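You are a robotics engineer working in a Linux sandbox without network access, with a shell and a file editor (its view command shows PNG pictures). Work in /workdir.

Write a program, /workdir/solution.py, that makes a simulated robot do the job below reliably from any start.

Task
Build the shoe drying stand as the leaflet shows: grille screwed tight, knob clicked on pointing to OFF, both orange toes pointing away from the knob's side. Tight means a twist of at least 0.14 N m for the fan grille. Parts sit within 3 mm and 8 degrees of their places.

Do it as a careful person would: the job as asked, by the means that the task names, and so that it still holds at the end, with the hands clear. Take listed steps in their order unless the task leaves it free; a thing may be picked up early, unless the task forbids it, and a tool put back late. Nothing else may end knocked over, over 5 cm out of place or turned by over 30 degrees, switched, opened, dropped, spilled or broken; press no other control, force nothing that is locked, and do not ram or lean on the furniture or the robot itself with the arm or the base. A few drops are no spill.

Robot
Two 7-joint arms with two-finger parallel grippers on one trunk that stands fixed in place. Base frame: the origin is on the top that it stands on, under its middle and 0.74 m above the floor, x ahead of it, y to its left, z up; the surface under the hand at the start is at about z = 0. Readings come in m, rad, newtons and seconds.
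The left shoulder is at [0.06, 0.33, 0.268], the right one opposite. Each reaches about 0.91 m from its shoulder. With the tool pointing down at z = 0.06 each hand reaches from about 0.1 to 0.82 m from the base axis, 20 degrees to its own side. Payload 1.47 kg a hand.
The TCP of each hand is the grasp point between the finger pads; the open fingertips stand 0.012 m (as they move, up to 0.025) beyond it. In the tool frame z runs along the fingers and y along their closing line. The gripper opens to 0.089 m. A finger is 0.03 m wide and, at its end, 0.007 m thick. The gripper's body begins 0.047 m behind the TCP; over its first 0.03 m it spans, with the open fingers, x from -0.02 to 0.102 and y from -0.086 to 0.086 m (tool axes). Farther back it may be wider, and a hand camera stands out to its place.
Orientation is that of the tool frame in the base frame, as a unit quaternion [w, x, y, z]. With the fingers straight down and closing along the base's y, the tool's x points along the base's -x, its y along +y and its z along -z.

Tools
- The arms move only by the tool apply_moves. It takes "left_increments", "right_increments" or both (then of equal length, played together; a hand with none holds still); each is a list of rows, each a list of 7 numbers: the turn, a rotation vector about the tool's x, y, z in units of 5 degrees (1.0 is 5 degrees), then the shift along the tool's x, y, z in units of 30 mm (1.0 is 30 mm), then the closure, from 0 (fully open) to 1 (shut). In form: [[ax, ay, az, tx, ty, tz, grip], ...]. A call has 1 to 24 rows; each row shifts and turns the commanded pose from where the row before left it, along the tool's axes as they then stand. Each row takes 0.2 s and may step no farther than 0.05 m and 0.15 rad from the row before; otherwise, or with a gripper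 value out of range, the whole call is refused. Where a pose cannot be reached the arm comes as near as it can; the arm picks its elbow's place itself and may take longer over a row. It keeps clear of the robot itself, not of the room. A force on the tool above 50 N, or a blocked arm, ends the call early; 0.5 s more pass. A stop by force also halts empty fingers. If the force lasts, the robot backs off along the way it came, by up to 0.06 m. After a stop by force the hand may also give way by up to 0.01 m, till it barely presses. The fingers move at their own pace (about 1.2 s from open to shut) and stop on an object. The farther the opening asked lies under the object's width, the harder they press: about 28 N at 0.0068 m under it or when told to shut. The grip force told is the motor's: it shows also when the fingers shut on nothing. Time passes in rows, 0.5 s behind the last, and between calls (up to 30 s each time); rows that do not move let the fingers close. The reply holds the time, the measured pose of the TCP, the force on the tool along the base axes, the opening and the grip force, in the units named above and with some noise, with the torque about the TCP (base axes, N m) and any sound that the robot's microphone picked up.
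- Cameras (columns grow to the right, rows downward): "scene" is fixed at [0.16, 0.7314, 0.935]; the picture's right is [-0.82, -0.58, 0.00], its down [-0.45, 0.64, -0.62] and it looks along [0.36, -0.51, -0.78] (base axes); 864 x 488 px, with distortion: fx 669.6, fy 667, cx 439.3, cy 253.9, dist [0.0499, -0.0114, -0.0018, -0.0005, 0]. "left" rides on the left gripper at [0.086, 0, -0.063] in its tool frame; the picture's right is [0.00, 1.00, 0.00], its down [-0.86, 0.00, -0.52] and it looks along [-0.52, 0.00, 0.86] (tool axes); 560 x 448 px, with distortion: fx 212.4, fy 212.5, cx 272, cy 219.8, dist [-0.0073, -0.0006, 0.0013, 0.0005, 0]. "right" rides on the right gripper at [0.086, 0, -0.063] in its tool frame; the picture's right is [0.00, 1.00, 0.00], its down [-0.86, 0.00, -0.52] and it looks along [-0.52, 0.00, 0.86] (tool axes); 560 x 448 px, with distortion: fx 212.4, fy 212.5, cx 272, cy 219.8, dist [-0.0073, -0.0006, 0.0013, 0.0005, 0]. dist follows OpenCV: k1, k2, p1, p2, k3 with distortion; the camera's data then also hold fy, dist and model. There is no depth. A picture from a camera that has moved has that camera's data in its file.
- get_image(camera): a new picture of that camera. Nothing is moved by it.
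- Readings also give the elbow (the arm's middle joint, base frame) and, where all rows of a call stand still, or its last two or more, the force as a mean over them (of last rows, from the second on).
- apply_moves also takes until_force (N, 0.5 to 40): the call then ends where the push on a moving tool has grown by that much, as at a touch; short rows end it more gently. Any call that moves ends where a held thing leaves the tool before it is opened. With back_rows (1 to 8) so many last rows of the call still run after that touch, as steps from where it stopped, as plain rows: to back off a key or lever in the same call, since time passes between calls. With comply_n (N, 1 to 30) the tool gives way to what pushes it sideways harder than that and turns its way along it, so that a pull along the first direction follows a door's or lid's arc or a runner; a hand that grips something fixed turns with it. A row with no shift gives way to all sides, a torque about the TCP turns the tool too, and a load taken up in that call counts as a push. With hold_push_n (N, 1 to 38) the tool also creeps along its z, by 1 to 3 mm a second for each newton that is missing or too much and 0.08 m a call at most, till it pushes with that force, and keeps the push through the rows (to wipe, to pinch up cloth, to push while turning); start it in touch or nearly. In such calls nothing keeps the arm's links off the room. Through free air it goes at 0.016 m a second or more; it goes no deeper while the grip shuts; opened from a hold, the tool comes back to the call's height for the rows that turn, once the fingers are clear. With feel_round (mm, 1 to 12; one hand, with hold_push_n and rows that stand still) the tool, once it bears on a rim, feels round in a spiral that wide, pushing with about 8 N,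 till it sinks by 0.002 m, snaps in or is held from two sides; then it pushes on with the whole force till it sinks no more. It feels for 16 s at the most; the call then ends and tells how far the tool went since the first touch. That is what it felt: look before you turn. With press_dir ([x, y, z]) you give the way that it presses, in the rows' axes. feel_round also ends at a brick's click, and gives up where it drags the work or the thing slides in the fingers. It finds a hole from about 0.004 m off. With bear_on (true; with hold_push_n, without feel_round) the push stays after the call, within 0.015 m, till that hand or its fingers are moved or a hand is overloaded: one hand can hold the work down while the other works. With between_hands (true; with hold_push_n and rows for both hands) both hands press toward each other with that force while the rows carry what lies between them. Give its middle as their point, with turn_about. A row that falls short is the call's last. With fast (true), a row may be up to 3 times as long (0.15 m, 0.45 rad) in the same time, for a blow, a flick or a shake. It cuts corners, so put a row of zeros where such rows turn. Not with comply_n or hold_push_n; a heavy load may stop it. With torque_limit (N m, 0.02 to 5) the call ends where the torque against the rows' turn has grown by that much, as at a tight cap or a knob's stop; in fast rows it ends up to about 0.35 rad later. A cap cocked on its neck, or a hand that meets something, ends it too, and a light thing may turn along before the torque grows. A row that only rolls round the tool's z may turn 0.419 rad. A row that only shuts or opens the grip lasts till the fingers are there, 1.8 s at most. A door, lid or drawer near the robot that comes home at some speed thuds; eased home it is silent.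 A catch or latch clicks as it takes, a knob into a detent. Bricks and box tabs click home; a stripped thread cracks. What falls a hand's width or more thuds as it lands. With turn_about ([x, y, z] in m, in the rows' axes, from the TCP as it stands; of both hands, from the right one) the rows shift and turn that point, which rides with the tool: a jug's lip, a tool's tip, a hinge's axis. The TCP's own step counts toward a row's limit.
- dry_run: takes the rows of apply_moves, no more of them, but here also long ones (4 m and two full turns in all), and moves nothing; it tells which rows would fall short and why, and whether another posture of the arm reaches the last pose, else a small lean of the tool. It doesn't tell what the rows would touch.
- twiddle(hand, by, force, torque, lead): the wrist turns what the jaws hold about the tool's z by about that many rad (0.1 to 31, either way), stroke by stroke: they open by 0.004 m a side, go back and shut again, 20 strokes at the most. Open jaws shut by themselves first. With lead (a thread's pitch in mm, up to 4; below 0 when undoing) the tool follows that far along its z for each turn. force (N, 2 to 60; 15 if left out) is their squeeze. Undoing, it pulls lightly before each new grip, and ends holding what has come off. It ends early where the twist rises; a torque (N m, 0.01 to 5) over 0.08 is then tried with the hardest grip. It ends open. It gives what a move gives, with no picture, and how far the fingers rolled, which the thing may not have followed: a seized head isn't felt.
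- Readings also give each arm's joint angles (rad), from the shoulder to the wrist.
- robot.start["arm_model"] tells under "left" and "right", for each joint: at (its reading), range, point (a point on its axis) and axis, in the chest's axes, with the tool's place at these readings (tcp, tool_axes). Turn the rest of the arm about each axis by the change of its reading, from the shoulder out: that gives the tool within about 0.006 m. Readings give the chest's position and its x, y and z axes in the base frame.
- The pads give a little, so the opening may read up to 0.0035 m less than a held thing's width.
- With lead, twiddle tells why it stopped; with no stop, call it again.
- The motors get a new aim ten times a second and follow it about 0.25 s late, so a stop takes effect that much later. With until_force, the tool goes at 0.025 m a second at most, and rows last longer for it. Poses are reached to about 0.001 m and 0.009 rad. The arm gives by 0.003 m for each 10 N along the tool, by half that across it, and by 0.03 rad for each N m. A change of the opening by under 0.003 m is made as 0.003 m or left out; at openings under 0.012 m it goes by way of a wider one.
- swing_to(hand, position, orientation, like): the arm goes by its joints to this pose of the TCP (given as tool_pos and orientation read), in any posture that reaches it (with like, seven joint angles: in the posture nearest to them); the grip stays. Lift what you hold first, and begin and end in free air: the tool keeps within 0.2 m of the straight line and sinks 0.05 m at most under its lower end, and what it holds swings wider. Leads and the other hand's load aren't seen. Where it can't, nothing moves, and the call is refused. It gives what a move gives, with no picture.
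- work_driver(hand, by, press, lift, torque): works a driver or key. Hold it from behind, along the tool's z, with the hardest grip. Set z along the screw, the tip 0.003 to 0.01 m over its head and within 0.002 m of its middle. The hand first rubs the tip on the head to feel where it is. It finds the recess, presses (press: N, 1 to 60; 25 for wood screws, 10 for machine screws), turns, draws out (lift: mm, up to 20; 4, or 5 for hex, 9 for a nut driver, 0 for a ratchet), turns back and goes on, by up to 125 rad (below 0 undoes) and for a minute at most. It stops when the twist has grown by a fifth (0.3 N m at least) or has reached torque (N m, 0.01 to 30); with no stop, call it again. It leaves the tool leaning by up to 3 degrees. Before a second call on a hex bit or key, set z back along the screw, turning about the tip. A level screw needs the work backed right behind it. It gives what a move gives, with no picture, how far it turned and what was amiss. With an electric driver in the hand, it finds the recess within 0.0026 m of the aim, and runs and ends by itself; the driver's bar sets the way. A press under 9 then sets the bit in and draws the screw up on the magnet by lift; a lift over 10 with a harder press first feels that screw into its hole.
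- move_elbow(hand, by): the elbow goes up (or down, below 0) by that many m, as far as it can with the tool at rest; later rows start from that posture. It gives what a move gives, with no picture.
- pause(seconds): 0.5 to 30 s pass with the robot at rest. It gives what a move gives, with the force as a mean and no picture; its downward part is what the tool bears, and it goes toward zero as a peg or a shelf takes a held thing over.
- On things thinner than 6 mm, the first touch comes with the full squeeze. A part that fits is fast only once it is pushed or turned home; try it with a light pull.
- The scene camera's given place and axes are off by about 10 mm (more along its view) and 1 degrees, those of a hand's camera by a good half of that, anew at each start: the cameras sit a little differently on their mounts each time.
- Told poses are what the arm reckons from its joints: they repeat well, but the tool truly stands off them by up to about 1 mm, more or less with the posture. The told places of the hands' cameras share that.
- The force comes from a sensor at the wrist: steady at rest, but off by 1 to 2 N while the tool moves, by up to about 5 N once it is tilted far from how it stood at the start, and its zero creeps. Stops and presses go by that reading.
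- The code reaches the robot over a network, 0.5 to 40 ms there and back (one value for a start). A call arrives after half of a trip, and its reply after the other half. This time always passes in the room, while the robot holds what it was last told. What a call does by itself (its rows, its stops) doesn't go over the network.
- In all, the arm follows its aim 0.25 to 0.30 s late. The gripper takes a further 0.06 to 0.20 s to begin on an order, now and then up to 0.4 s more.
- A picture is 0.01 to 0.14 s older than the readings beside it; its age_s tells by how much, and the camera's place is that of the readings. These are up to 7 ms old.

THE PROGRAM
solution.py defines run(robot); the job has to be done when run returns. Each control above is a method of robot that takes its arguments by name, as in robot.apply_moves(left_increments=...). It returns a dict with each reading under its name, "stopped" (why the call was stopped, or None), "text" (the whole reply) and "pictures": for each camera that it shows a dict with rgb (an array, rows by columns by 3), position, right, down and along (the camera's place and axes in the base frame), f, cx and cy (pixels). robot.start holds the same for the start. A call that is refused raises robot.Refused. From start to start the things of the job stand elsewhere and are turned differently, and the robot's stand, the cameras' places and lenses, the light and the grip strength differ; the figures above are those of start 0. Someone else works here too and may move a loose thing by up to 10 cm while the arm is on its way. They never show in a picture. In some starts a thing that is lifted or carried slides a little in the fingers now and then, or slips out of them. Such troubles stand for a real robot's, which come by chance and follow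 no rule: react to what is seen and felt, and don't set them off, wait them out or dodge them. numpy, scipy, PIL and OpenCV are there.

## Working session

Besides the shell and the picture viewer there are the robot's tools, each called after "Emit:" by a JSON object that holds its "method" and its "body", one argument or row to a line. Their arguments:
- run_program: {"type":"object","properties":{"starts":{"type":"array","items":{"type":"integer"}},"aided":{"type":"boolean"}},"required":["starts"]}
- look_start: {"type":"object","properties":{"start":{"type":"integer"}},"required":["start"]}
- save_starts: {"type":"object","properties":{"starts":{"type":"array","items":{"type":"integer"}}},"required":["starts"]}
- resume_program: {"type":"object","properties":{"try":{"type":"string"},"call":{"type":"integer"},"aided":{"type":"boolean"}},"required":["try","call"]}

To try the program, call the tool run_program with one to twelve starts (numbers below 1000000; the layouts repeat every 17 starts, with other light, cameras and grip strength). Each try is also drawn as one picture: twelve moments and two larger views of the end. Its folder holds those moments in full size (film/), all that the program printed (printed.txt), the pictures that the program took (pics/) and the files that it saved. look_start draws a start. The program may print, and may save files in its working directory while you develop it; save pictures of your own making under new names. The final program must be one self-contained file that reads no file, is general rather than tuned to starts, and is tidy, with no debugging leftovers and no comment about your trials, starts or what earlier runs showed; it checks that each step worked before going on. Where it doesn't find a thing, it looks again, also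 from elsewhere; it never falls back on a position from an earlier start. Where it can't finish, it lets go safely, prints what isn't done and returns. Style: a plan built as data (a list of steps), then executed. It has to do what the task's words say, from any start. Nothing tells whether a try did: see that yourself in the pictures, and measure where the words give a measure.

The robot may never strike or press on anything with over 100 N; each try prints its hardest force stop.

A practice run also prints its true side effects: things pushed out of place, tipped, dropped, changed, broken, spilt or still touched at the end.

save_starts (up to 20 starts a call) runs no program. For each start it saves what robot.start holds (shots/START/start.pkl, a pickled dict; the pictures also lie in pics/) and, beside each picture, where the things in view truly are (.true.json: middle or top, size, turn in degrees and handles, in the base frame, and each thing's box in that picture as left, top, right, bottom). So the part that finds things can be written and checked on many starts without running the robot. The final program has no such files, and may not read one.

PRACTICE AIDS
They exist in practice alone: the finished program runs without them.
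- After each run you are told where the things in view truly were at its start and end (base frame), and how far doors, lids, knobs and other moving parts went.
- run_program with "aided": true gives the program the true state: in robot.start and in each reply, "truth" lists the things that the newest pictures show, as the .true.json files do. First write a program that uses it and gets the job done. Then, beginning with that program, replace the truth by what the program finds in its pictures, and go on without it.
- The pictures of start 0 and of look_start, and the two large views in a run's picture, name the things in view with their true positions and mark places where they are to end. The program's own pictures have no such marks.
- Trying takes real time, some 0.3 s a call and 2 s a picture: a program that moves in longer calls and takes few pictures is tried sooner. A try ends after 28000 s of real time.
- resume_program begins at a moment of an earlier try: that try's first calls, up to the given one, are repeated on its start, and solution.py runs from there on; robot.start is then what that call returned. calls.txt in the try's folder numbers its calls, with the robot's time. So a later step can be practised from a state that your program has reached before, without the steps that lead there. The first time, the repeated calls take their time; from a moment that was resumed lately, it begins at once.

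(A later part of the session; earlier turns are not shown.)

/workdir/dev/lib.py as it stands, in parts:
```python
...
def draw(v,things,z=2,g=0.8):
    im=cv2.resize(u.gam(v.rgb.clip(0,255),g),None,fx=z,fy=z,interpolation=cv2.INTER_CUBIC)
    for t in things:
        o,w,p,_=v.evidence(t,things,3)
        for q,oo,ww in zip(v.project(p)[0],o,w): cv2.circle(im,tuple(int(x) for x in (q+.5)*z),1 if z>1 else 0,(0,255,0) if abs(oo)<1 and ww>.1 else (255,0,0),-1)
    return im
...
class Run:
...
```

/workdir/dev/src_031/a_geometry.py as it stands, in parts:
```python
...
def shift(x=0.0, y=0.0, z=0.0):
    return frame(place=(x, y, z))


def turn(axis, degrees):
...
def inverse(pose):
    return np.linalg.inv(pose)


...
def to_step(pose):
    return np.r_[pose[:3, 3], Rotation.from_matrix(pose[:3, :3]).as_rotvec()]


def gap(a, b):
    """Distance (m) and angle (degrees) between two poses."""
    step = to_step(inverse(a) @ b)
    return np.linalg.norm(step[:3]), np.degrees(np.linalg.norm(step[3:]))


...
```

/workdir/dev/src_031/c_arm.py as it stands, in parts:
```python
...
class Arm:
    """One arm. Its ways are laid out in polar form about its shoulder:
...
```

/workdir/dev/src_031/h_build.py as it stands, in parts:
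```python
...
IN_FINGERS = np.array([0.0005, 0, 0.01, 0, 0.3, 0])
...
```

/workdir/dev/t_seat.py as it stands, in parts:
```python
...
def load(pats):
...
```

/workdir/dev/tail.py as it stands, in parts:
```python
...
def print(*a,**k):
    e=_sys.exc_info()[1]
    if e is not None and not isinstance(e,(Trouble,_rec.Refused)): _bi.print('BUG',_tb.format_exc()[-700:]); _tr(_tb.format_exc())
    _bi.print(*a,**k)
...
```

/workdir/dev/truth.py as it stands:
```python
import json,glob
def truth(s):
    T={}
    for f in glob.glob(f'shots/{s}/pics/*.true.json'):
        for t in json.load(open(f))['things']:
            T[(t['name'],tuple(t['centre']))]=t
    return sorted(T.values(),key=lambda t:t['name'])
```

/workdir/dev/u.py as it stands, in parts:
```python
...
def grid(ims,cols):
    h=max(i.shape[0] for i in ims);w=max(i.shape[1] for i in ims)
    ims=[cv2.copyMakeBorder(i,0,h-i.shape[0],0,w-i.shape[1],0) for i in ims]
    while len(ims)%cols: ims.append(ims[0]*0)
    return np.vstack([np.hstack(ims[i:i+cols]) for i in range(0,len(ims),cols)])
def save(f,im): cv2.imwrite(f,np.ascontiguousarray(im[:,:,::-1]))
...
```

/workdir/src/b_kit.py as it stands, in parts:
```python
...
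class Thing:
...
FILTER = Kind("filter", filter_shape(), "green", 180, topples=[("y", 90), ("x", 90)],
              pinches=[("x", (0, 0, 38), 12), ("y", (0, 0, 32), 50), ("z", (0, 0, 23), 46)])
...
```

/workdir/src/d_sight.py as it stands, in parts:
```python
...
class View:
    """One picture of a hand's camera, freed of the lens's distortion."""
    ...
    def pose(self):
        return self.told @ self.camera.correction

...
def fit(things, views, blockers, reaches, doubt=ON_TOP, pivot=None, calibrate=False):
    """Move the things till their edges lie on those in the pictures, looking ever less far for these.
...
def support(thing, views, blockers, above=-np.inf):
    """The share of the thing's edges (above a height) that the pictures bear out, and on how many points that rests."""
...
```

```bash
cd /workdir && cat src/b_kit.py; sed -n 275,305p runs/033_start40/calls.txt | cut -c1-260; ls runs/033_start40 runs/033_start40/pics | head -20
```

```text
# ---------------------------------------------------------------- the kit (sizes in mm)

@dataclass(eq=False)
class Kind:
    """A kind of thing. Its frame has its origin under the middle of its foot."""
    name: str
    shape: Shape
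    colour: str = None
    period: int = 360       # the turn after which it is the same again; 0 if it is round
    pinches: tuple = ()     # (closing axes, point between the pads, width); the first is the one for mounting
    topples: tuple = ()     # turns into the other poses in which it can lie, the easiest to right first
    spots: tuple = ()       # (point, colour) where it shows another colour
    on_side: Shape = None   # its shape with the marks that show only while it lies on its side

    @property
    def round(self):
        return self.pinches[0][0] == "round"

    def turns(self):
        """The turns about its axis after which it has the same outline."""
        return np.array([turn("z", angle) for angle in range(0, 360, 3 if self.round else self.period)])

    def rests(self):
        """Its poses on a level top, the upright one first."""
        turns = [np.eye(4)] + [turn(*topple) for topple in self.topples]
        return [shift(z=-apply(pose, np.vstack(self.shape.solids))[:, 2].min()) @ pose for pose in turns]


@dataclass(eq=False)
class Thing:
    kind: Kind
    pose: np.ndarray
    lost: bool = False

    @property
    def middle(self):
        return apply(self.pose, self.kind.shape.middle)

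    @property
    def top(self):
        return apply(self.pose, self.kind.shape.points)[:, 2].max()

    @property
    def upright(self):
        return self.pose[2, 2] > 0.98


@dataclass(eq=False)
class Seat:
    """Where a part belongs, in the base's frame."""
    name: str
    kind: Kind
    place: tuple
    entry: float            # how far above its place the part meets the seat
    proud: float = 0        # how far above its place it stands till it is screwed or clicked home
    on: "Seat" = None

    def pose(self, base):
        return base.pose @ shift(*np.array(self.place) * MM)


DECK = 52
REAR, FRONT = [(-62, 46), (62, 46)], [(-130, -40), (130, -40)]
HOUSING, SLOT, SHAFT = (0, -32), (-72, -36), (70, -45)


def base_shape():
    solids = [prism(160, 80, 7, 0, DECK, 4), drum(27, DECK, 78, HOUSING), prism(9.9, 28.8, 1, DECK, 72.7, 0.3, SLOT),
              drum(3, DECK, 63.7, SHAFT, 12)] + [prism(13, 13, 4, DECK, 68.6, 2.2, at) for at in REAR + FRONT]
    marks = [(outline(9.6, 9.6, 2, 68.6, at), 1) for at in REAR + FRONT]
    marks += [(circle(23.2, 78, HOUSING), 1), (circle(2.5, 74.4, HOUSING, 12), -1), (circle(2.7, 63.7, SHAFT, 12), -1),
              (outline(9.9, 28.8, 0.3, 72.7, SLOT, 2), -1), (outline(7.9, 26.8, 0.3, 72.7, SLOT, 2), 1)]
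    return Shape(solids, marks)


def duct_shape(body):
    spigot = np.vstack([outline(13.4, 13.4, 4.5, body), outline(13.4, 13.4, 4.5, body + 14.3),
                        outline(11.6, 11.6, 2.7, body + 16.8)])
    return Shape([prism(17.1, 17.1, 5, 0, body, 0.1), spigot], [(outline(9.6, 9.6, 3, body + 16.8), 1)])


def nozzle_shape():
    toe = [(-17, 26), (16.6, 26), (45.6, 46.5), (40.8, 58.2), (-6.1, 57.8), (-16.2, 45.1)]
    return Shape([prism(17.2, 17.2, 5.5, 0, 26, 0.7), slab(toe, 17, 1.9, "x")],
                 [(outline(11, 1.5, 0.2, 58.4, (0, 5.5 + 8 * i), 2), 1) for i in range(4)])


def both_faces(across, up, half, axis):
    """A dark upright rectangle on two opposite faces."""
    loop = np.array([(half, across[i], up[j]) for i, j in [(0, 0), (1, 0), (1, 1), (0, 1)]], float)
    return [(apply(turn("z", angle + (90 if axis == "y" else 0)), loop), 1) for angle in (0, 180)]


def paddle_shape():
    edge = [(15.7, 26), (25.5, 50.2), (18, 73.5), (9.6, 80)]
    blade = slab(edge + [(-x, z) for x, z in edge[::-1]], 8, 1.6, "y")
    slots = [mark for x in (-10, 0, 10) for mark in both_faces((x - 1.5, x + 1.5), (41.5, 66.5), 8, "y")]
    return Shape([prism(17, 17, 5.5, 0, 24.4, 0.7), blade], slots)


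def bore(radius):
    """A dark hole in the underside. It is all that tells the two ends of some parts apart, so it counts thrice."""
    return [(circle(radius, 0, steps=12)[::-1], 1)] * 3


def fan_shape(lit_rim=False):
    facet = np.array([(21, -5.6, -0.4), (21, 5.6, -0.4), (21, 5.6, 2.4), (21, -5.6, 2.4)])
    rim = [(apply(turn("z", angle), facet), -1) for angle in range(0, 360, 30) if lit_rim]
    return Shape([drum(21.9, 0, 1.4), drum(20.2, 1.4, 14), drum(7.1, 14, 34.2)],
                 [(circle(3.1, 34.2, steps=12), 1), (circle(7.1, 34.2), -1), *bore(3.1), *rim])


def grille_shape():
    rings = [(circle(26.5 - 3 * i, 22.3), (-1) ** i) for i in range(6)]
    return Shape([drum(30.1, 0, 22.2)], rings + [(circle(27, 0)[::-1], 1)])


def knob_shape():
    pointer = outline(1.3, 4.8, 0.1, 18.35, (0, 7.3), 2), -1
    return Shape([np.vstack([drum(14, 0, 16.9), circle(12.9, 18)])], [pointer, *bore(3.3)])


def filter_shape():
    return Shape([prism(6, 25.3, 2, 0, 46, 1.5)], both_faces((-20.4, 20.4), (13.6, 32.3), 6, "x"))


def leaflet_shape():
    lean = turn("x", 62)
    sheet = apply(lean, block((-210, 210), (0, 300), (-2, 0)))
    return Shape([sheet], [(apply(lean, outline(64, 32, 0.1, 0, (100, 44), 2)), 1)])


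def fingertip(opening):
    """How far the fingertips stand beyond the TCP."""
    return np.sqrt(55 ** 2 - (opening / 2 - 9) ** 2) - 30


@functools.lru_cache(maxsize=None)
def hand_shape(opening):
    """The gripper with its linkage and wrist, in the tool's frame."""
    y, tip = opening / 2, fingertip(opening)
    solids = [block((-20, 20), (-56, 56), (-47, -150)), block((-60, 38), (-45, 45), (-100, -160)),
              drum(46, -290, -160, steps=12)]
    for side in (1, -1):
        solids += [block((-15, 15), (side * y, side * (y + 7)), (tip, tip - 10)),
                   block((-16, 16), (side * y, side * (y + 13)), (tip - 7, tip - 42)),
                   np.vstack([block((-12, 12), (side * (y + 1), side * (y + 18)), (tip - 38,)),
                              block((-12, 12), (side * (y + 26),), (tip - 50,)),
                              block((-12, 12), (side * 10, side * (y + 42)), (tip - 70, tip - 78))])]
    return Shape(solids)


def duct(name, body, colour, *more_pinches):
    return Kind(name, duct_shape(body), colour, 90,
                pinches=[("xy", (0, 0, body - 12), 34), ("xy", (0, 0, 16), 34), *more_pinches],
                topples=[("x", 90), ("x", 180)], spots=[((0, 0, body + 16), "black")])


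BASE = Kind("base", base_shape(), "black", pinches=[("round", (*HOUSING, 68), 53)])
BARE_DECK = Kind("deck", Shape([block((-154, 154), (-74, 74), (DECK - 1, DECK))]))
FITTINGS = Kind("fittings on the deck", Shape([solid / MM for solid in BASE.shape.solids[1:]]))
LEAFLET = Kind("leaflet", leaflet_shape(), spots=[
    (apply(turn("x", 62), (x, y, 0)), colour) for x, y, colour in
    [(75, 68, "orange"), (125, 68, "orange"), (49, 28, "blue"), (152, 28, "blue"), (50, 58, "black"),
     (100, 60, "black"), (150, 58, "black"), (15, 45, "light"), (185, 45, "light"), (150, 92, "light")]])
WALL = Kind("wall behind the leaflet", Shape([block((-1500, 1500), (275, 700), (0, 900))]))
ROOM_TO_WORK = Kind("room to work", Shape([drum(140, 0, 10, steps=16)]))
COLUMN = Kind("column of the robot", Shape([drum(65, 0, 900, steps=16)]))

FAN = Kind("fan wheel", fan_shape(), "pale", 0, pinches=[("round", (0, 0, 33), 14), ("round", (0, 0, 14), 41)],
           topples=[("x", 90), ("x", 127)], spots=[((4, 0, 34), "white"), ((-4, 0, 34), "white")],
           on_side=fan_shape(lit_rim=True))
GRILLE = Kind("grille", grille_shape(), "grey", 0, topples=[("x", 90), ("x", 180)],
              pinches=[("round", (0, 0, 17), 60), ("round", (0, 0, 7), 60), ("z", (0, 0, 11), 22)])
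KNOB = Kind("knob", knob_shape(), "orange", topples=[("x", 90), ("x", 180)],
            pinches=[("round", (0, 0, 16), 28), ("round", (0, 0, 5), 28), ("z", (0, 0, 9), 18)])
FILTER = Kind("filter", filter_shape(), "green", 180, topples=[("y", 90), ("x", 90)],
              pinches=[("x", (0, 0, 38), 12), ("y", (0, 0, 32), 50), ("z", (0, 0, 23), 46)])
LONG_DUCT = duct("long duct", 80, "grey")
SHORT_DUCT = duct("short duct", 55, "white", ("z", (0, 0, 36), 72))
NOZZLE = Kind("nozzle", nozzle_shape(), "orange",
              pinches=[("x", (0, 3, 37), 34), ("y", (0, 14, 45), 62), ("y", (0, 0, 12), 34)],
              topples=[("x", -58.4), ("x", 92.4), ("y", 90), ("y", -90), ("x", 128.5), ("x", 180)])
PADDLE = Kind("paddle", paddle_shape(), "blue", 180,
              pinches=[("y", (0, 0, 57), 16), ("x", (0, 0, 48), 50), ("xy", (0, 0, 12), 34)],
              topples=[("x", 99.5), ("y", 80.5), ("x", 180)])
PARTS = {NOZZLE: 2, PADDLE: 2, FILTER: 1, KNOB: 1, LONG_DUCT: 4, GRILLE: 1, SHORT_DUCT: 2, FAN: 1}

FAN_SEAT = Seat("fan wheel", FAN, (*HOUSING, DECK), entry=24)
GRILLE_SEAT = Seat("grille", GRILLE, (*HOUSING, 71), entry=7, proud=6)
KNOB_SEAT = Seat("knob", KNOB, (*SHAFT, DECK), entry=13, proud=1.2)
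FILTER_SEAT = Seat("filter", FILTER, (*SLOT, DECK), entry=21)
REAR_SEATS = [Seat("rear long duct", LONG_DUCT, (*at, DECK), entry=16) for at in REAR]
FRONT_SEATS = [Seat("front long duct", LONG_DUCT, (*at, DECK), entry=16) for at in FRONT]
SHORT_SEATS = [Seat("short duct", SHORT_DUCT, (*seat.place[:2], DECK + 80), entry=16, on=seat) for seat in REAR_SEATS]
NOZZLE_SEATS = [Seat("nozzle", NOZZLE, (*seat.place[:2], DECK + 135), entry=16, on=seat) for seat in SHORT_SEATS]
PADDLE_SEATS = [Seat("paddle", PADDLE, (*seat.place[:2], DECK + 80), entry=16, on=seat) for seat in FRONT_SEATS]
SEATS = [FAN_SEAT, GRILLE_SEAT, KNOB_SEAT, FILTER_SEAT,
         *REAR_SEATS, *FRONT_SEATS, *SHORT_SEATS, *NOZZLE_SEATS, *PADDLE_SEATS]
275 459.5 s get_image
276 459.7 s dry_run
277 459.8 s dry_run
278 460.5 s apply_moves
279 462.5 s apply_moves
280 463.5 s apply_moves
281 464.7 s apply_moves
282 464.7 s get_image
283 467.0 s apply_moves
284 468.3 s apply_moves
285 468.3 s get_image
286 469.7 s apply_moves
287 470.9 s apply_moves
288 473.6 s apply_moves
289 474.5 s apply_moves
290 474.5 s get_image
291 475.6 s apply_moves
292 476.5 s apply_moves
293 479.6 s apply_moves
294 481.6 s apply_moves
295 483.1 s apply_moves
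296 484.3 s apply_moves
297 485.2 s apply_moves
298 485.3 s get_image
299 487.4 s apply_moves
300 492.6 s apply_moves
301 493.4 s apply_moves
302 496.7 s apply_moves
303 497.7 s swing_to
304 497.8 s dry_run
305 497.8 s dry_run
runs/033_start40:
calls.txt
film
film.png
pics
printed.txt
solution.py

runs/033_start40/pics:
000_left.json
000_left.png
000_right.json
000_right.png
000_scene.json
000_scene.png
006_left.json
006_left.png
008_left.json
008_left.png
011_left.json
```

```bash
cd /workdir && cat > solution.py <<'E'
def run(robot):
    s=robot.start
    print({k:s[k] for k in s if k.startswith('right_') and 'joint' not in k})
    r=robot.get_image(camera='right')
    for t in r['truth']:
        if t['name'] in('odor filter','drying stand base'): print({k:v for k,v in t.items() if k not in ('box','boxes','handles')})
E
```

```text
(no output)
```

Emit:
{"method": "resume_program", "body": {
  "try": "033_start40",
  "call": 290,
  "aided": true
}}

```text
start 40: the program ran to its end; ended at 475 s after 1 calls; force stops 0; side effects: sd filter is still touched; picture: runs/035_start40/film.png
truly, at the start (base frame, m): drying stand base middle [0.612, 0.025, 0.039], turned -93.0 degrees; long air duct middle [0.504, 0.296, 0.048], turned 66.0 degrees; long air duct middle [0.779, -0.304, 0.048], turned 145.0 degrees; long air duct middle [0.356, 0.315, 0.048], turned 51.0 degrees; long air duct middle [0.859, -0.156, 0.048], turned -134.0 degrees; short air duct middle [0.453, 0.364, 0.036], turned 159.0 degrees; shoe nozzle middle [0.476, 0.153, 0.029], turned 21.0 degrees; glove paddle middle [0.655, 0.343, 0.04], turned 175.0 degrees; short air duct middle [0.807, -0.033, 0.036], turned 153.0 degrees; shoe nozzle middle [0.409, -0.225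, 0.029], turned -82.0 degrees; glove paddle middle [0.683, -0.198, 0.04], turned -154.0 degrees; fan wheel middle [0.759, 0.142, 0.017], turned 41.0 degrees; odor filter middle [0.59, -0.288, 0.023], turned 122.0 degrees; fan grille middle [0.405, 0.03, 0.011], turned 74.0 degrees; timer knob middle [0.414, -0.09, 0.009], turned 171.0 degrees
truly, at the end (base frame, m): drying stand base middle [0.591, 0.019, 0.039], turned -92.0 degrees; long air duct middle [0.504, 0.296, 0.048], turned 66.0 degrees; long air duct middle [0.3, -0.05, 0.048], turned -120.0 degrees; long air duct middle [0.356, 0.315, 0.048], turned 51.0 degrees; long air duct middle [0.3, 0.076, 0.048], turned -120.0 degrees; short air duct middle [0.453, 0.364, 0.036], turned 159.0 degrees; shoe nozzle middle [0.401, 0.175, 0.029], turned 60.0 degrees; glove paddle middle [0.655, 0.343, 0.04], turned 175.0 degrees; short air duct middle [0.375, -0.15, 0.036], turned 120.0 degrees; shoe nozzle middle [0.409, -0.225, 0.029], turned -82.0 degrees; glove paddle middle [0.683, -0.198, 0.04], turned -154.0 degrees; fan wheel middle [0.559, 0.021, 0.069], turned 36.0 degrees; odor filter middle [0.559, 0.092, 0.121], turned 87.0 degrees; fan grille middle [0.559, 0.02, 0.082], turned 124.0 degrees; timer knob middle [0.544, -0.049, 0.061], turned -91.0 degrees
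{'right_tool_pos': [0.5584, 0.0921, 0.1508], 'right_orientation': [-0.002, 1.0, -0.022, 0.0], 'right_ft_force': [0.1, 0.1, -0.4], 'right_torque': [-0.01, 0.03, -0.01], 'right_opening': 0.012, 'right_grip_force': 28.2, 'right_elbow': [0.2471, -0.1939, 0.4551]}
{'name': 'drying stand base', 'centre': [0.591, 0.019, 0.039], 'size': [0.32, 0.16, 0.078], 'yaw': -92.0, 'tilt': 0, 'foot_top_z': [0.0, 0.078]}
{'name': 'odor filter', 'centre': [0.559, 0.092, 0.121], 'size': [0.012, 0.05, 0.046], 'yaw': 87.0, 'tilt': 1, 'foot_top_z': [0.098, 0.144]}
```

Emit:
{"method": "resume_program", "body": {
  "try": "033_start40",
  "call": 293,
  "aided": true
}}

```text
start 40: the program ran to its end; ended at 480 s after 1 calls; force stops 0; side effects: sd filter is still touched; picture: runs/036_start40/film.png
truly, at the start (base frame, m): drying stand base middle [0.612, 0.025, 0.039], turned -93.0 degrees; long air duct middle [0.504, 0.296, 0.048], turned 66.0 degrees; long air duct middle [0.779, -0.304, 0.048], turned 145.0 degrees; long air duct middle [0.356, 0.315, 0.048], turned 51.0 degrees; long air duct middle [0.859, -0.156, 0.048], turned -134.0 degrees; short air duct middle [0.453, 0.364, 0.036], turned 159.0 degrees; shoe nozzle middle [0.476, 0.153, 0.029], turned 21.0 degrees; glove paddle middle [0.655, 0.343, 0.04], turned 175.0 degrees; short air duct middle [0.807, -0.033, 0.036], turned 153.0 degrees; shoe nozzle middle [0.409, -0.225, 0.029], turned -82.0 degrees; glove paddle middle [0.683, -0.198, 0.04], turned -154.0 degrees; fan wheel middle [0.759, 0.142, 0.017], turned 41.0 degrees; odor filter middle [0.59, -0.288, 0.023], turned 122.0 degrees; fan grille middle [0.405, 0.03, 0.011], turned 74.0 degrees; timer knob middle [0.414, -0.09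, 0.009], turned 171.0 degrees
truly, at the end (base frame, m): drying stand base middle [0.591, 0.019, 0.039], turned -92.0 degrees; long air duct middle [0.504, 0.296, 0.048], turned 66.0 degrees; long air duct middle [0.3, -0.05, 0.048], turned -120.0 degrees; long air duct middle [0.356, 0.315, 0.048], turned 51.0 degrees; long air duct middle [0.3, 0.076, 0.048], turned -120.0 degrees; short air duct middle [0.453, 0.364, 0.036], turned 159.0 degrees; shoe nozzle middle [0.401, 0.175, 0.029], turned 60.0 degrees; glove paddle middle [0.655, 0.343, 0.04], turned 175.0 degrees; short air duct middle [0.375, -0.15, 0.036], turned 120.0 degrees; shoe nozzle middle [0.409, -0.225, 0.029], turned -82.0 degrees; fan wheel middle [0.559, 0.021, 0.069], turned 36.0 degrees; odor filter middle [0.556, 0.092, 0.094], turned 88.0 degrees; fan grille middle [0.559, 0.02, 0.082], turned 124.0 degrees; timer knob middle [0.544, -0.049, 0.061], turned -91.0 degrees
{'right_tool_pos': [0.558, 0.092, 0.1235], 'right_orientation': [-0.001, 0.999, -0.016, -0.037], 'right_ft_force': [0.1, -0.1, 0.0], 'right_torque': [0.03, 0.02, -0.01], 'right_opening': 0.012, 'right_grip_force': 28.4, 'right_elbow': [0.261, -0.189, 0.4359]}
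{'name': 'drying stand base', 'centre': [0.591, 0.019, 0.039], 'size': [0.32, 0.16, 0.078], 'yaw': -92.0, 'tilt': 0, 'foot_top_z': [0.0, 0.078]}
{'name': 'odor filter', 'centre': [0.556, 0.092, 0.094], 'size': [0.012, 0.05, 0.046], 'yaw': 88.0, 'tilt': 4, 'foot_top_z': [0.069, 0.119]}
```

```bash
cd /workdir && cat src/c_arm.py | sed -n 1,191p; cat runs/033_start40/pics/328_right.json; ls runs/033_start40/pics | grep -E "^3[12]" | tr '\n' ' '; ls runs | tr '\n' ' ' | cut -c1-100; for d in runs/02[7-9]* runs/03[0-4]*; do [ -f $d/rec.pkl ] && [ -d $d/pics ] && echo -n "$d "; done
```

```text
# ---------------------------------------------------------------- moving an arm

FULL_OPENING = 0.0889
STRETCH = 0.640
FLIP = turn("x", 180)
RADIUS, AZIMUTH, HEIGHT, ROLL = 0, 1, 2, 5


class Trouble(Exception):
    """Something did not go as planned; the step has to be planned anew from what is seen."""


class Arm:
    """One arm. Its ways are laid out in polar form about its shoulder:
    radius, azimuth, height, two angles of lean, and the roll of the camera away from outward.
    """

    def __init__(self, robot, hand, readings):
        self.robot, self.hand, self.readings = robot, hand, readings
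        self.side = 1 if hand == "left" else -1
        chest = frame(np.array(readings["chest axes"]).T, readings["chest position"])
        self.shoulder = apply(chest, readings["arm_model"][hand]["point"][1])
        x, y, z = apply(inverse(self.pose), readings["pictures"][hand]["position"]) / MM
        self.camera_shape = Shape([np.vstack([block((x - 22, x + 32), (y - 24, y + 24), (z + 19, z - 40)),
                                              block((30,), (-15, 15), (-110, -150))])])
        self.closure = 0.0
        self.sounds = ""

    @property
    def pose(self):
        w, x, y, z = self.readings[self.hand + "_orientation"]
        return frame(Rotation.from_quat([x, y, z, w]).as_matrix(), self.readings[self.hand + "_tool_pos"])

    @property
    def opening(self):
        return self.readings[self.hand + "_opening"]

    @property
    def joints(self):
        return self.readings[self.hand + "_joint angles"]

    @property
    def wound_up(self):
        """Whether the work has twisted the upper arm far, or bent the wrist over backward."""
        return abs(self.joints[0]) > 2.2 or abs(self.joints[2]) > 1.3 or self.joints[5] < 0.2

    @property
    def drawn_back(self):
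        """Whether the upper arm leans back; stretching out from there winds it up."""
        return self.joints[1] < -0.45

    @property
    def here(self):
        """The present pose in polar form, with the roll wound as the wrist is."""
        polar = self.polar(self.pose)
        wrist = self.side * np.degrees(self.joints[6])
        polar[ROLL] = wrist + wrap(polar[ROLL] - wrist)
        return polar

    def cloud(self, opening):
        """Points all over the hand and its camera, in the tool's frame."""
        return np.vstack([hand_shape(round(opening / MM)).cloud, self.camera_shape.cloud])

    def polar(self, poses):
        x, y = np.moveaxis(poses[..., :2, 3] - self.shoulder[:2], -1, 0)
        azimuth = np.arctan2(y, x)
        local = spin(-azimuth[..., None] * [0, 0, 1]) @ poses[..., :3, :3] @ FLIP[:3, :3]
        up = local[..., 2]
        lean = unit(np.cross([0, 0, 1], up)) * np.arccos(np.clip(up[..., 2:], -1, 1))
        rest = spin(-lean) @ local
        roll = np.arctan2(rest[..., 1, 0], rest[..., 0, 0])
        return np.stack([np.hypot(x, y), np.degrees(azimuth), poses[..., 2, 3],
                         np.degrees(lean[..., 0]), np.degrees(lean[..., 1]), np.degrees(roll)], -1)

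    def poses(self, polar):
        angle = np.radians(polar)
        result = np.zeros(polar.shape[:-1] + (4, 4))
        result[..., :3, :3] = (spin(angle[..., [AZIMUTH]] * [0, 0, 1]) @ spin(angle[..., 3:] * [1, 1, 0])
                               @ spin(angle[..., [ROLL]] * [0, 0, 1]) @ FLIP[:3, :3])
        result[..., 0, 3] = self.shoulder[0] + polar[..., RADIUS] * np.cos(angle[..., AZIMUTH])
        result[..., 1, 3] = self.shoulder[1] + polar[..., RADIUS] * np.sin(angle[..., AZIMUTH])
        result[..., 2, 3], result[..., 3, 3] = polar[..., HEIGHT], 1
        return result

    @staticmethod
    def wrist_offset(polar):
        """From the TCP to the wrist's centre: outward, sideways, up."""
        up = spin(np.radians(polar[..., 3:]) * [1, 1, 0])[..., 2]
        return 0.247 * up + 0.076 * unit(up * up[..., :1] - [1, 0, 0])

    def forearm(self, polar):
        """Points along the lowest line that the underside of forearm and wrist can take."""
        wrist = self.wrist_offset(polar) + polar[:, [RADIUS, RADIUS, HEIGHT]] * [1, 0, 1]
        elbow = np.array([0.16, 0, self.shoulder[2] + 0.03])
        line = wrist[:, None] + (elbow - wrist)[:, None] * np.linspace(0, 0.7, 14)[:, None]
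        up = spin(np.radians(polar[:, 3:]) * [1, 1, 0])[..., 2]
        hanging = wrist - self.wrist_offset(polar) + 0.247 * up + 0.076 * (up * up[:, 2:] - [0, 0, 1])
        line = np.hstack([line, hanging[:, None], wrist[:, None] + [(0.045, 0, 0.02), (-0.045, 0, 0.02)]])
        girth = [(0, -0.06), (0.04, -0.045), (-0.04, -0.045), (0.085, -0.015), (-0.085, -0.015)]
        points = np.hstack([line + (0, across, down) for across, down in girth])
        return points @ spin(-np.radians(polar[:, [AZIMUTH]]) * [0, 0, 1]) + self.shoulder * [1, 1, 0]

    def radius_range(self, polar):
        """The least and the greatest radius at which this height and lean can be had."""
        out, across, up = np.moveaxis(self.wrist_offset(polar), -1, 0)
        rise = polar[..., HEIGHT] + up - self.shoulder[2]
        return 0.14 - out, np.sqrt(np.maximum(STRETCH ** 2 - across ** 2 - rise ** 2, 0)) - out

    def within_reach(self, polar, rise=0.0):
        result = np.array(polar, float)
        result[..., HEIGHT] += rise
        result[..., RADIUS] = np.clip(result[..., RADIUS], *self.radius_range(result))
        return result

    def leg(self, start, end, step=0.04):
        """Polar waypoints from start to end, each no more than a row from the one before."""
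        fine = self.within_reach(np.linspace(start, end, 41))
        poses = self.poses(fine)
        moved = np.linalg.norm(np.diff(poses[:, :3, 3], axis=0), axis=1)
        turned = np.linalg.norm(np.diff(poses[:, :3, :3], axis=0), axis=(1, 2)) / np.sqrt(2)
        rows = np.r_[0, np.cumsum(np.maximum(moved / step, turned / 0.125) + 1e-6)]
        marks = np.linspace(0, rows[-1], int(np.ceil(rows[-1])) + 1)[1:]
        return np.stack([np.interp(marks, rows, column) for column in fine.T], -1)

    def command(self, control, **arguments):
        reply = getattr(self.robot, control)(**arguments)
        self.readings.update(reply)
        self.sounds += "".join(line for line in reply["text"].splitlines() if line.startswith("heard"))
        return reply

    def rows(self, poses):
        steps = [to_step(inverse(a) @ b) for a, b in zip([self.pose, *poses], poses)]
        return [np.r_[np.degrees(step[3:]) / 5, step[:3] / 0.03, self.closure].tolist() for step in steps]

    def play(self, rows, **options):
        return self.command("apply_moves", **{self.hand + "_increments": rows}, **options)

    def stand(self, count, **options):
        return self.play([[0.0] * 6 + [self.closure]] * count, **options)

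    def push(self, force, count):
        """Push along the fingers for so many rows, giving way sideways; then take the push off again."""
        self.stand(count, hold_push_n=force, comply_n=2)
        self.stand(5, hold_push_n=1, comply_n=2)

    def is_at(self, pose):
        distance, angle = gap(self.pose, pose)
        return distance < 0.006 and angle < 1.4

    def follow(self, waypoints, **options):
        """Move through free air; being stopped or falling short is trouble."""
        for part in np.array_split(self.poses(waypoints), -(-len(waypoints) // 24)):
            reply = self.play(self.rows(list(part)), **options)
            stopped = reply["stopped"]
            if not (stopped or "leant" in reply["text"] or self.is_at(part[-1])) and gap(self.pose, part[-1])[0] < 0.02:
                stopped = self.go(part[-1], **options)["stopped"]
            if stopped or not self.is_at(part[-1]):
                raise Trouble(f"the {self.hand} arm {(stopped or 'fell short').split(';')[0]}")

    def lower(self, pose):
        """Go down to a pose on which nothing should be touched."""
        self.follow(self.leg(self.here, self.polar(pose), 0.01), until_force=6)

    def rise(self, height, **options):
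        self.follow(self.leg(self.here, self.within_reach(self.here, height), 0.02), **options)

    def could_follow(self, legs):
        """Ask the robot whether it could take these legs one after the other."""
        marks = np.vstack([leg[::-8][::-1] for leg in legs])[-24:]
        reply = self.robot.dry_run(**{self.hand + "_increments": self.rows(list(self.poses(marks)))})
        return "fall short" not in reply["text"]

    def go(self, target, step=0.02, **options):
        """A short straight move."""
        start = self.pose
        distance, angle = gap(start, target)
        count = min(int(max(distance / step, angle / 7)) + 1, 24)
        return self.play(self.rows([blend(start, target, (i + 1) / count) for i in range(count)]), **options)

    def swing(self, polar):
        """Go by the joints to an upright pose, into the posture that has the elbow on top."""
        pose, angle = self.poses(polar), np.radians(polar) * self.side
        self.command("swing_to", hand=self.hand, position=pose[:3, 3].tolist(),
                     orientation=np.roll(Rotation.from_matrix(pose[:3, :3]).as_quat(), 1).tolist(),
                     like=[-angle[AZIMUTH], 0, 0, 1.7, 0, 1.5, angle[ROLL]])

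    def set_opening(self, width):
        self.closure = float(np.clip(1 - width / FULL_OPENING, 0, 1))
        return self.stand(1)
{"position": [0.6437, 0.0875, 0.2139], "right": [-0.043, -0.9991, -0.003], "down": [-0.8558, 0.0353, 0.5161], "along": [-0.5156, 0.0248, -0.8565], "f": 212.4, "cx": 272.0, "cy": 219.8, "fy": 212.5, "dist": [-0.0073, -0.0006, 0.0013, 0.0005, 0], "model": "radial", "age_s": 0.046}312_right.json 312_right.png 319_right.json 319_right.png 323_right.json 323_right.png 328_right.json 328_right.png 003_start0 004_start0 005_start0 006_start0 007_start0 008_start0 009_start0 010_start17 010_start24
runs/027_start16 runs/027_start4 runs/029_start108 runs/029_start109 runs/029_start110 runs/029_start111 runs/029_start112 runs/029_start113 runs/029_start114 runs/029_start115 runs/029_start116 runs/029_start117 runs/029_start118 runs/030_start119 runs/030_start120 runs/030_start121 runs/030_start122 runs/030_start123 runs/030_start124 runs/030_start125 runs/030_start126 runs/031_start110 runs/031_start113 runs/031_start116 runs/031_start119 runs/032_start110 runs/032_start113 runs/032_start116 runs/032_start119 runs/034_start40 
```

```bash
cd /workdir && cat > dev/t22.py <<'E'
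from lib import *
def case40():
    R=Run('034_start40')
    a=Arm(None,'right',dict(R.start)); a.readings=dict(R.start,right_tool_pos=[0.5584, 0.0921, 0.1508],right_orientation=[-0.002, 1.0, -0.022, 0.0],right_opening=0.012)
    pic=json.load(open('/workdir/runs/033_start40/pics/328_right.json'))
    v=View({**pic,'rgb':cv2.imread('/workdir/runs/033_start40/pics/328_right.png')[:,:,::-1]},a,R.cams['right'])
    nominal=Thing(FILTER,shift(0.5584,0.0921,0.1508-0.038)@turn('z',87.5))
    true=Thing(FILTER,shift(0.5586,0.0921,0.098)@turn('z',87.5))
    return a,v,nominal,true
if __name__=='__main__':
    a,v,part,true=case40()
    trials = [Thing(part.kind, shift(z=-depth) @ part.pose) for depth in np.arange(0, 0.031, 0.003)]
    for trial in trials:
        fit([trial], [v], [], (8, 6, 4, 3, 3, 2), pivot=a.pose @ shift(z=0.014), doubt=IN_FINGERS)
        print(to_step(inverse(a.pose)@trial.pose@inverse(part.pose)@a.pose)*[1e3,1e3,1e3,57,57,57],support(trial,[v],[]))
    print(support(part,[v],[]),support(true,[v],[]))
    slid = max(trials, key=lambda trial: support(trial, [v], [])[0] - 4 * gap(trial.pose, part.pose)[0])
    u.save('/tmp/a.png',u.grid([draw(v,[t])[200:760,330:760] for t in (part,true,slid)],3))
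E
cd dev && python t22.py; grep -n "def save\|def grid" -A4 u.py
```

```text
[-1.55  0.   -1.14 -0.    6.54  0.  ] (np.float64(0.3538844341193721), 88)
[-0.74  0.01  5.22 -0.    4.56  0.  ] (np.float64(0.41601753394480895), 81)
[-0.24  0.02  6.83 -0.    2.38  0.  ] (np.float64(0.4301968122448335), 78)
[-0.12  0.04 13.48 -0.    0.25 -0.  ] (np.float64(0.5487616968286246), 72)
[ 0.02  0.05 14.34 -0.   -0.99  0.  ] (np.float64(0.5956805378891405), 69)
[ 0.01  0.06 14.71 -0.   -2.04  0.  ] (np.float64(0.5947194108897972), 69)
[ 0.05  0.07 14.7  -0.   -2.07 -0.  ] (np.float64(0.5927669270538204), 69)
[-0.09  0.08 19.52 -0.   -0.92  0.  ] (np.float64(0.5236086924844924), 66)
[ 0.4   0.1  19.84 -0.    1.74  0.  ] (np.float64(0.4975813028826729), 69)
[ 1.    0.11 24.39 -0.    4.05  0.  ] (np.float64(0.48146912769750605), 68)
[ 1.99  0.12 29.66 -0.    7.16  0.  ] (np.float64(0.5826651291705451), 70)
(np.float64(0.36138243084007154), 82) (np.float64(0.5353354874934151), 70)
2:def grid(ims,cols):
3-    h=max(i.shape[0] for i in ims);w=max(i.shape[1] for i in ims)
4-    ims=[cv2.copyMakeBorder(i,0,h-i.shape[0],0,w-i.shape[1],0) for i in ims]
5-    while len(ims)%cols: ims.append(ims[0]*0)
6-    return np.vstack([np.hstack(ims[i:i+cols]) for i in range(0,len(ims),cols)])
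7:def save(f,im): cv2.imwrite(f,np.ascontiguousarray(im[:,:,::-1]))
8-def gam(im,g=0.6): return (255*(im/255.)**g).astype(np.uint8)
9-from scipy.spatial.transform import Rotation as Rot
10-def loadpic(f):
11-    d=json.load(open(f[:-4]+'.json'));d['rgb']=cv2.imread(f)[:,:,::-1].copy();return d
```

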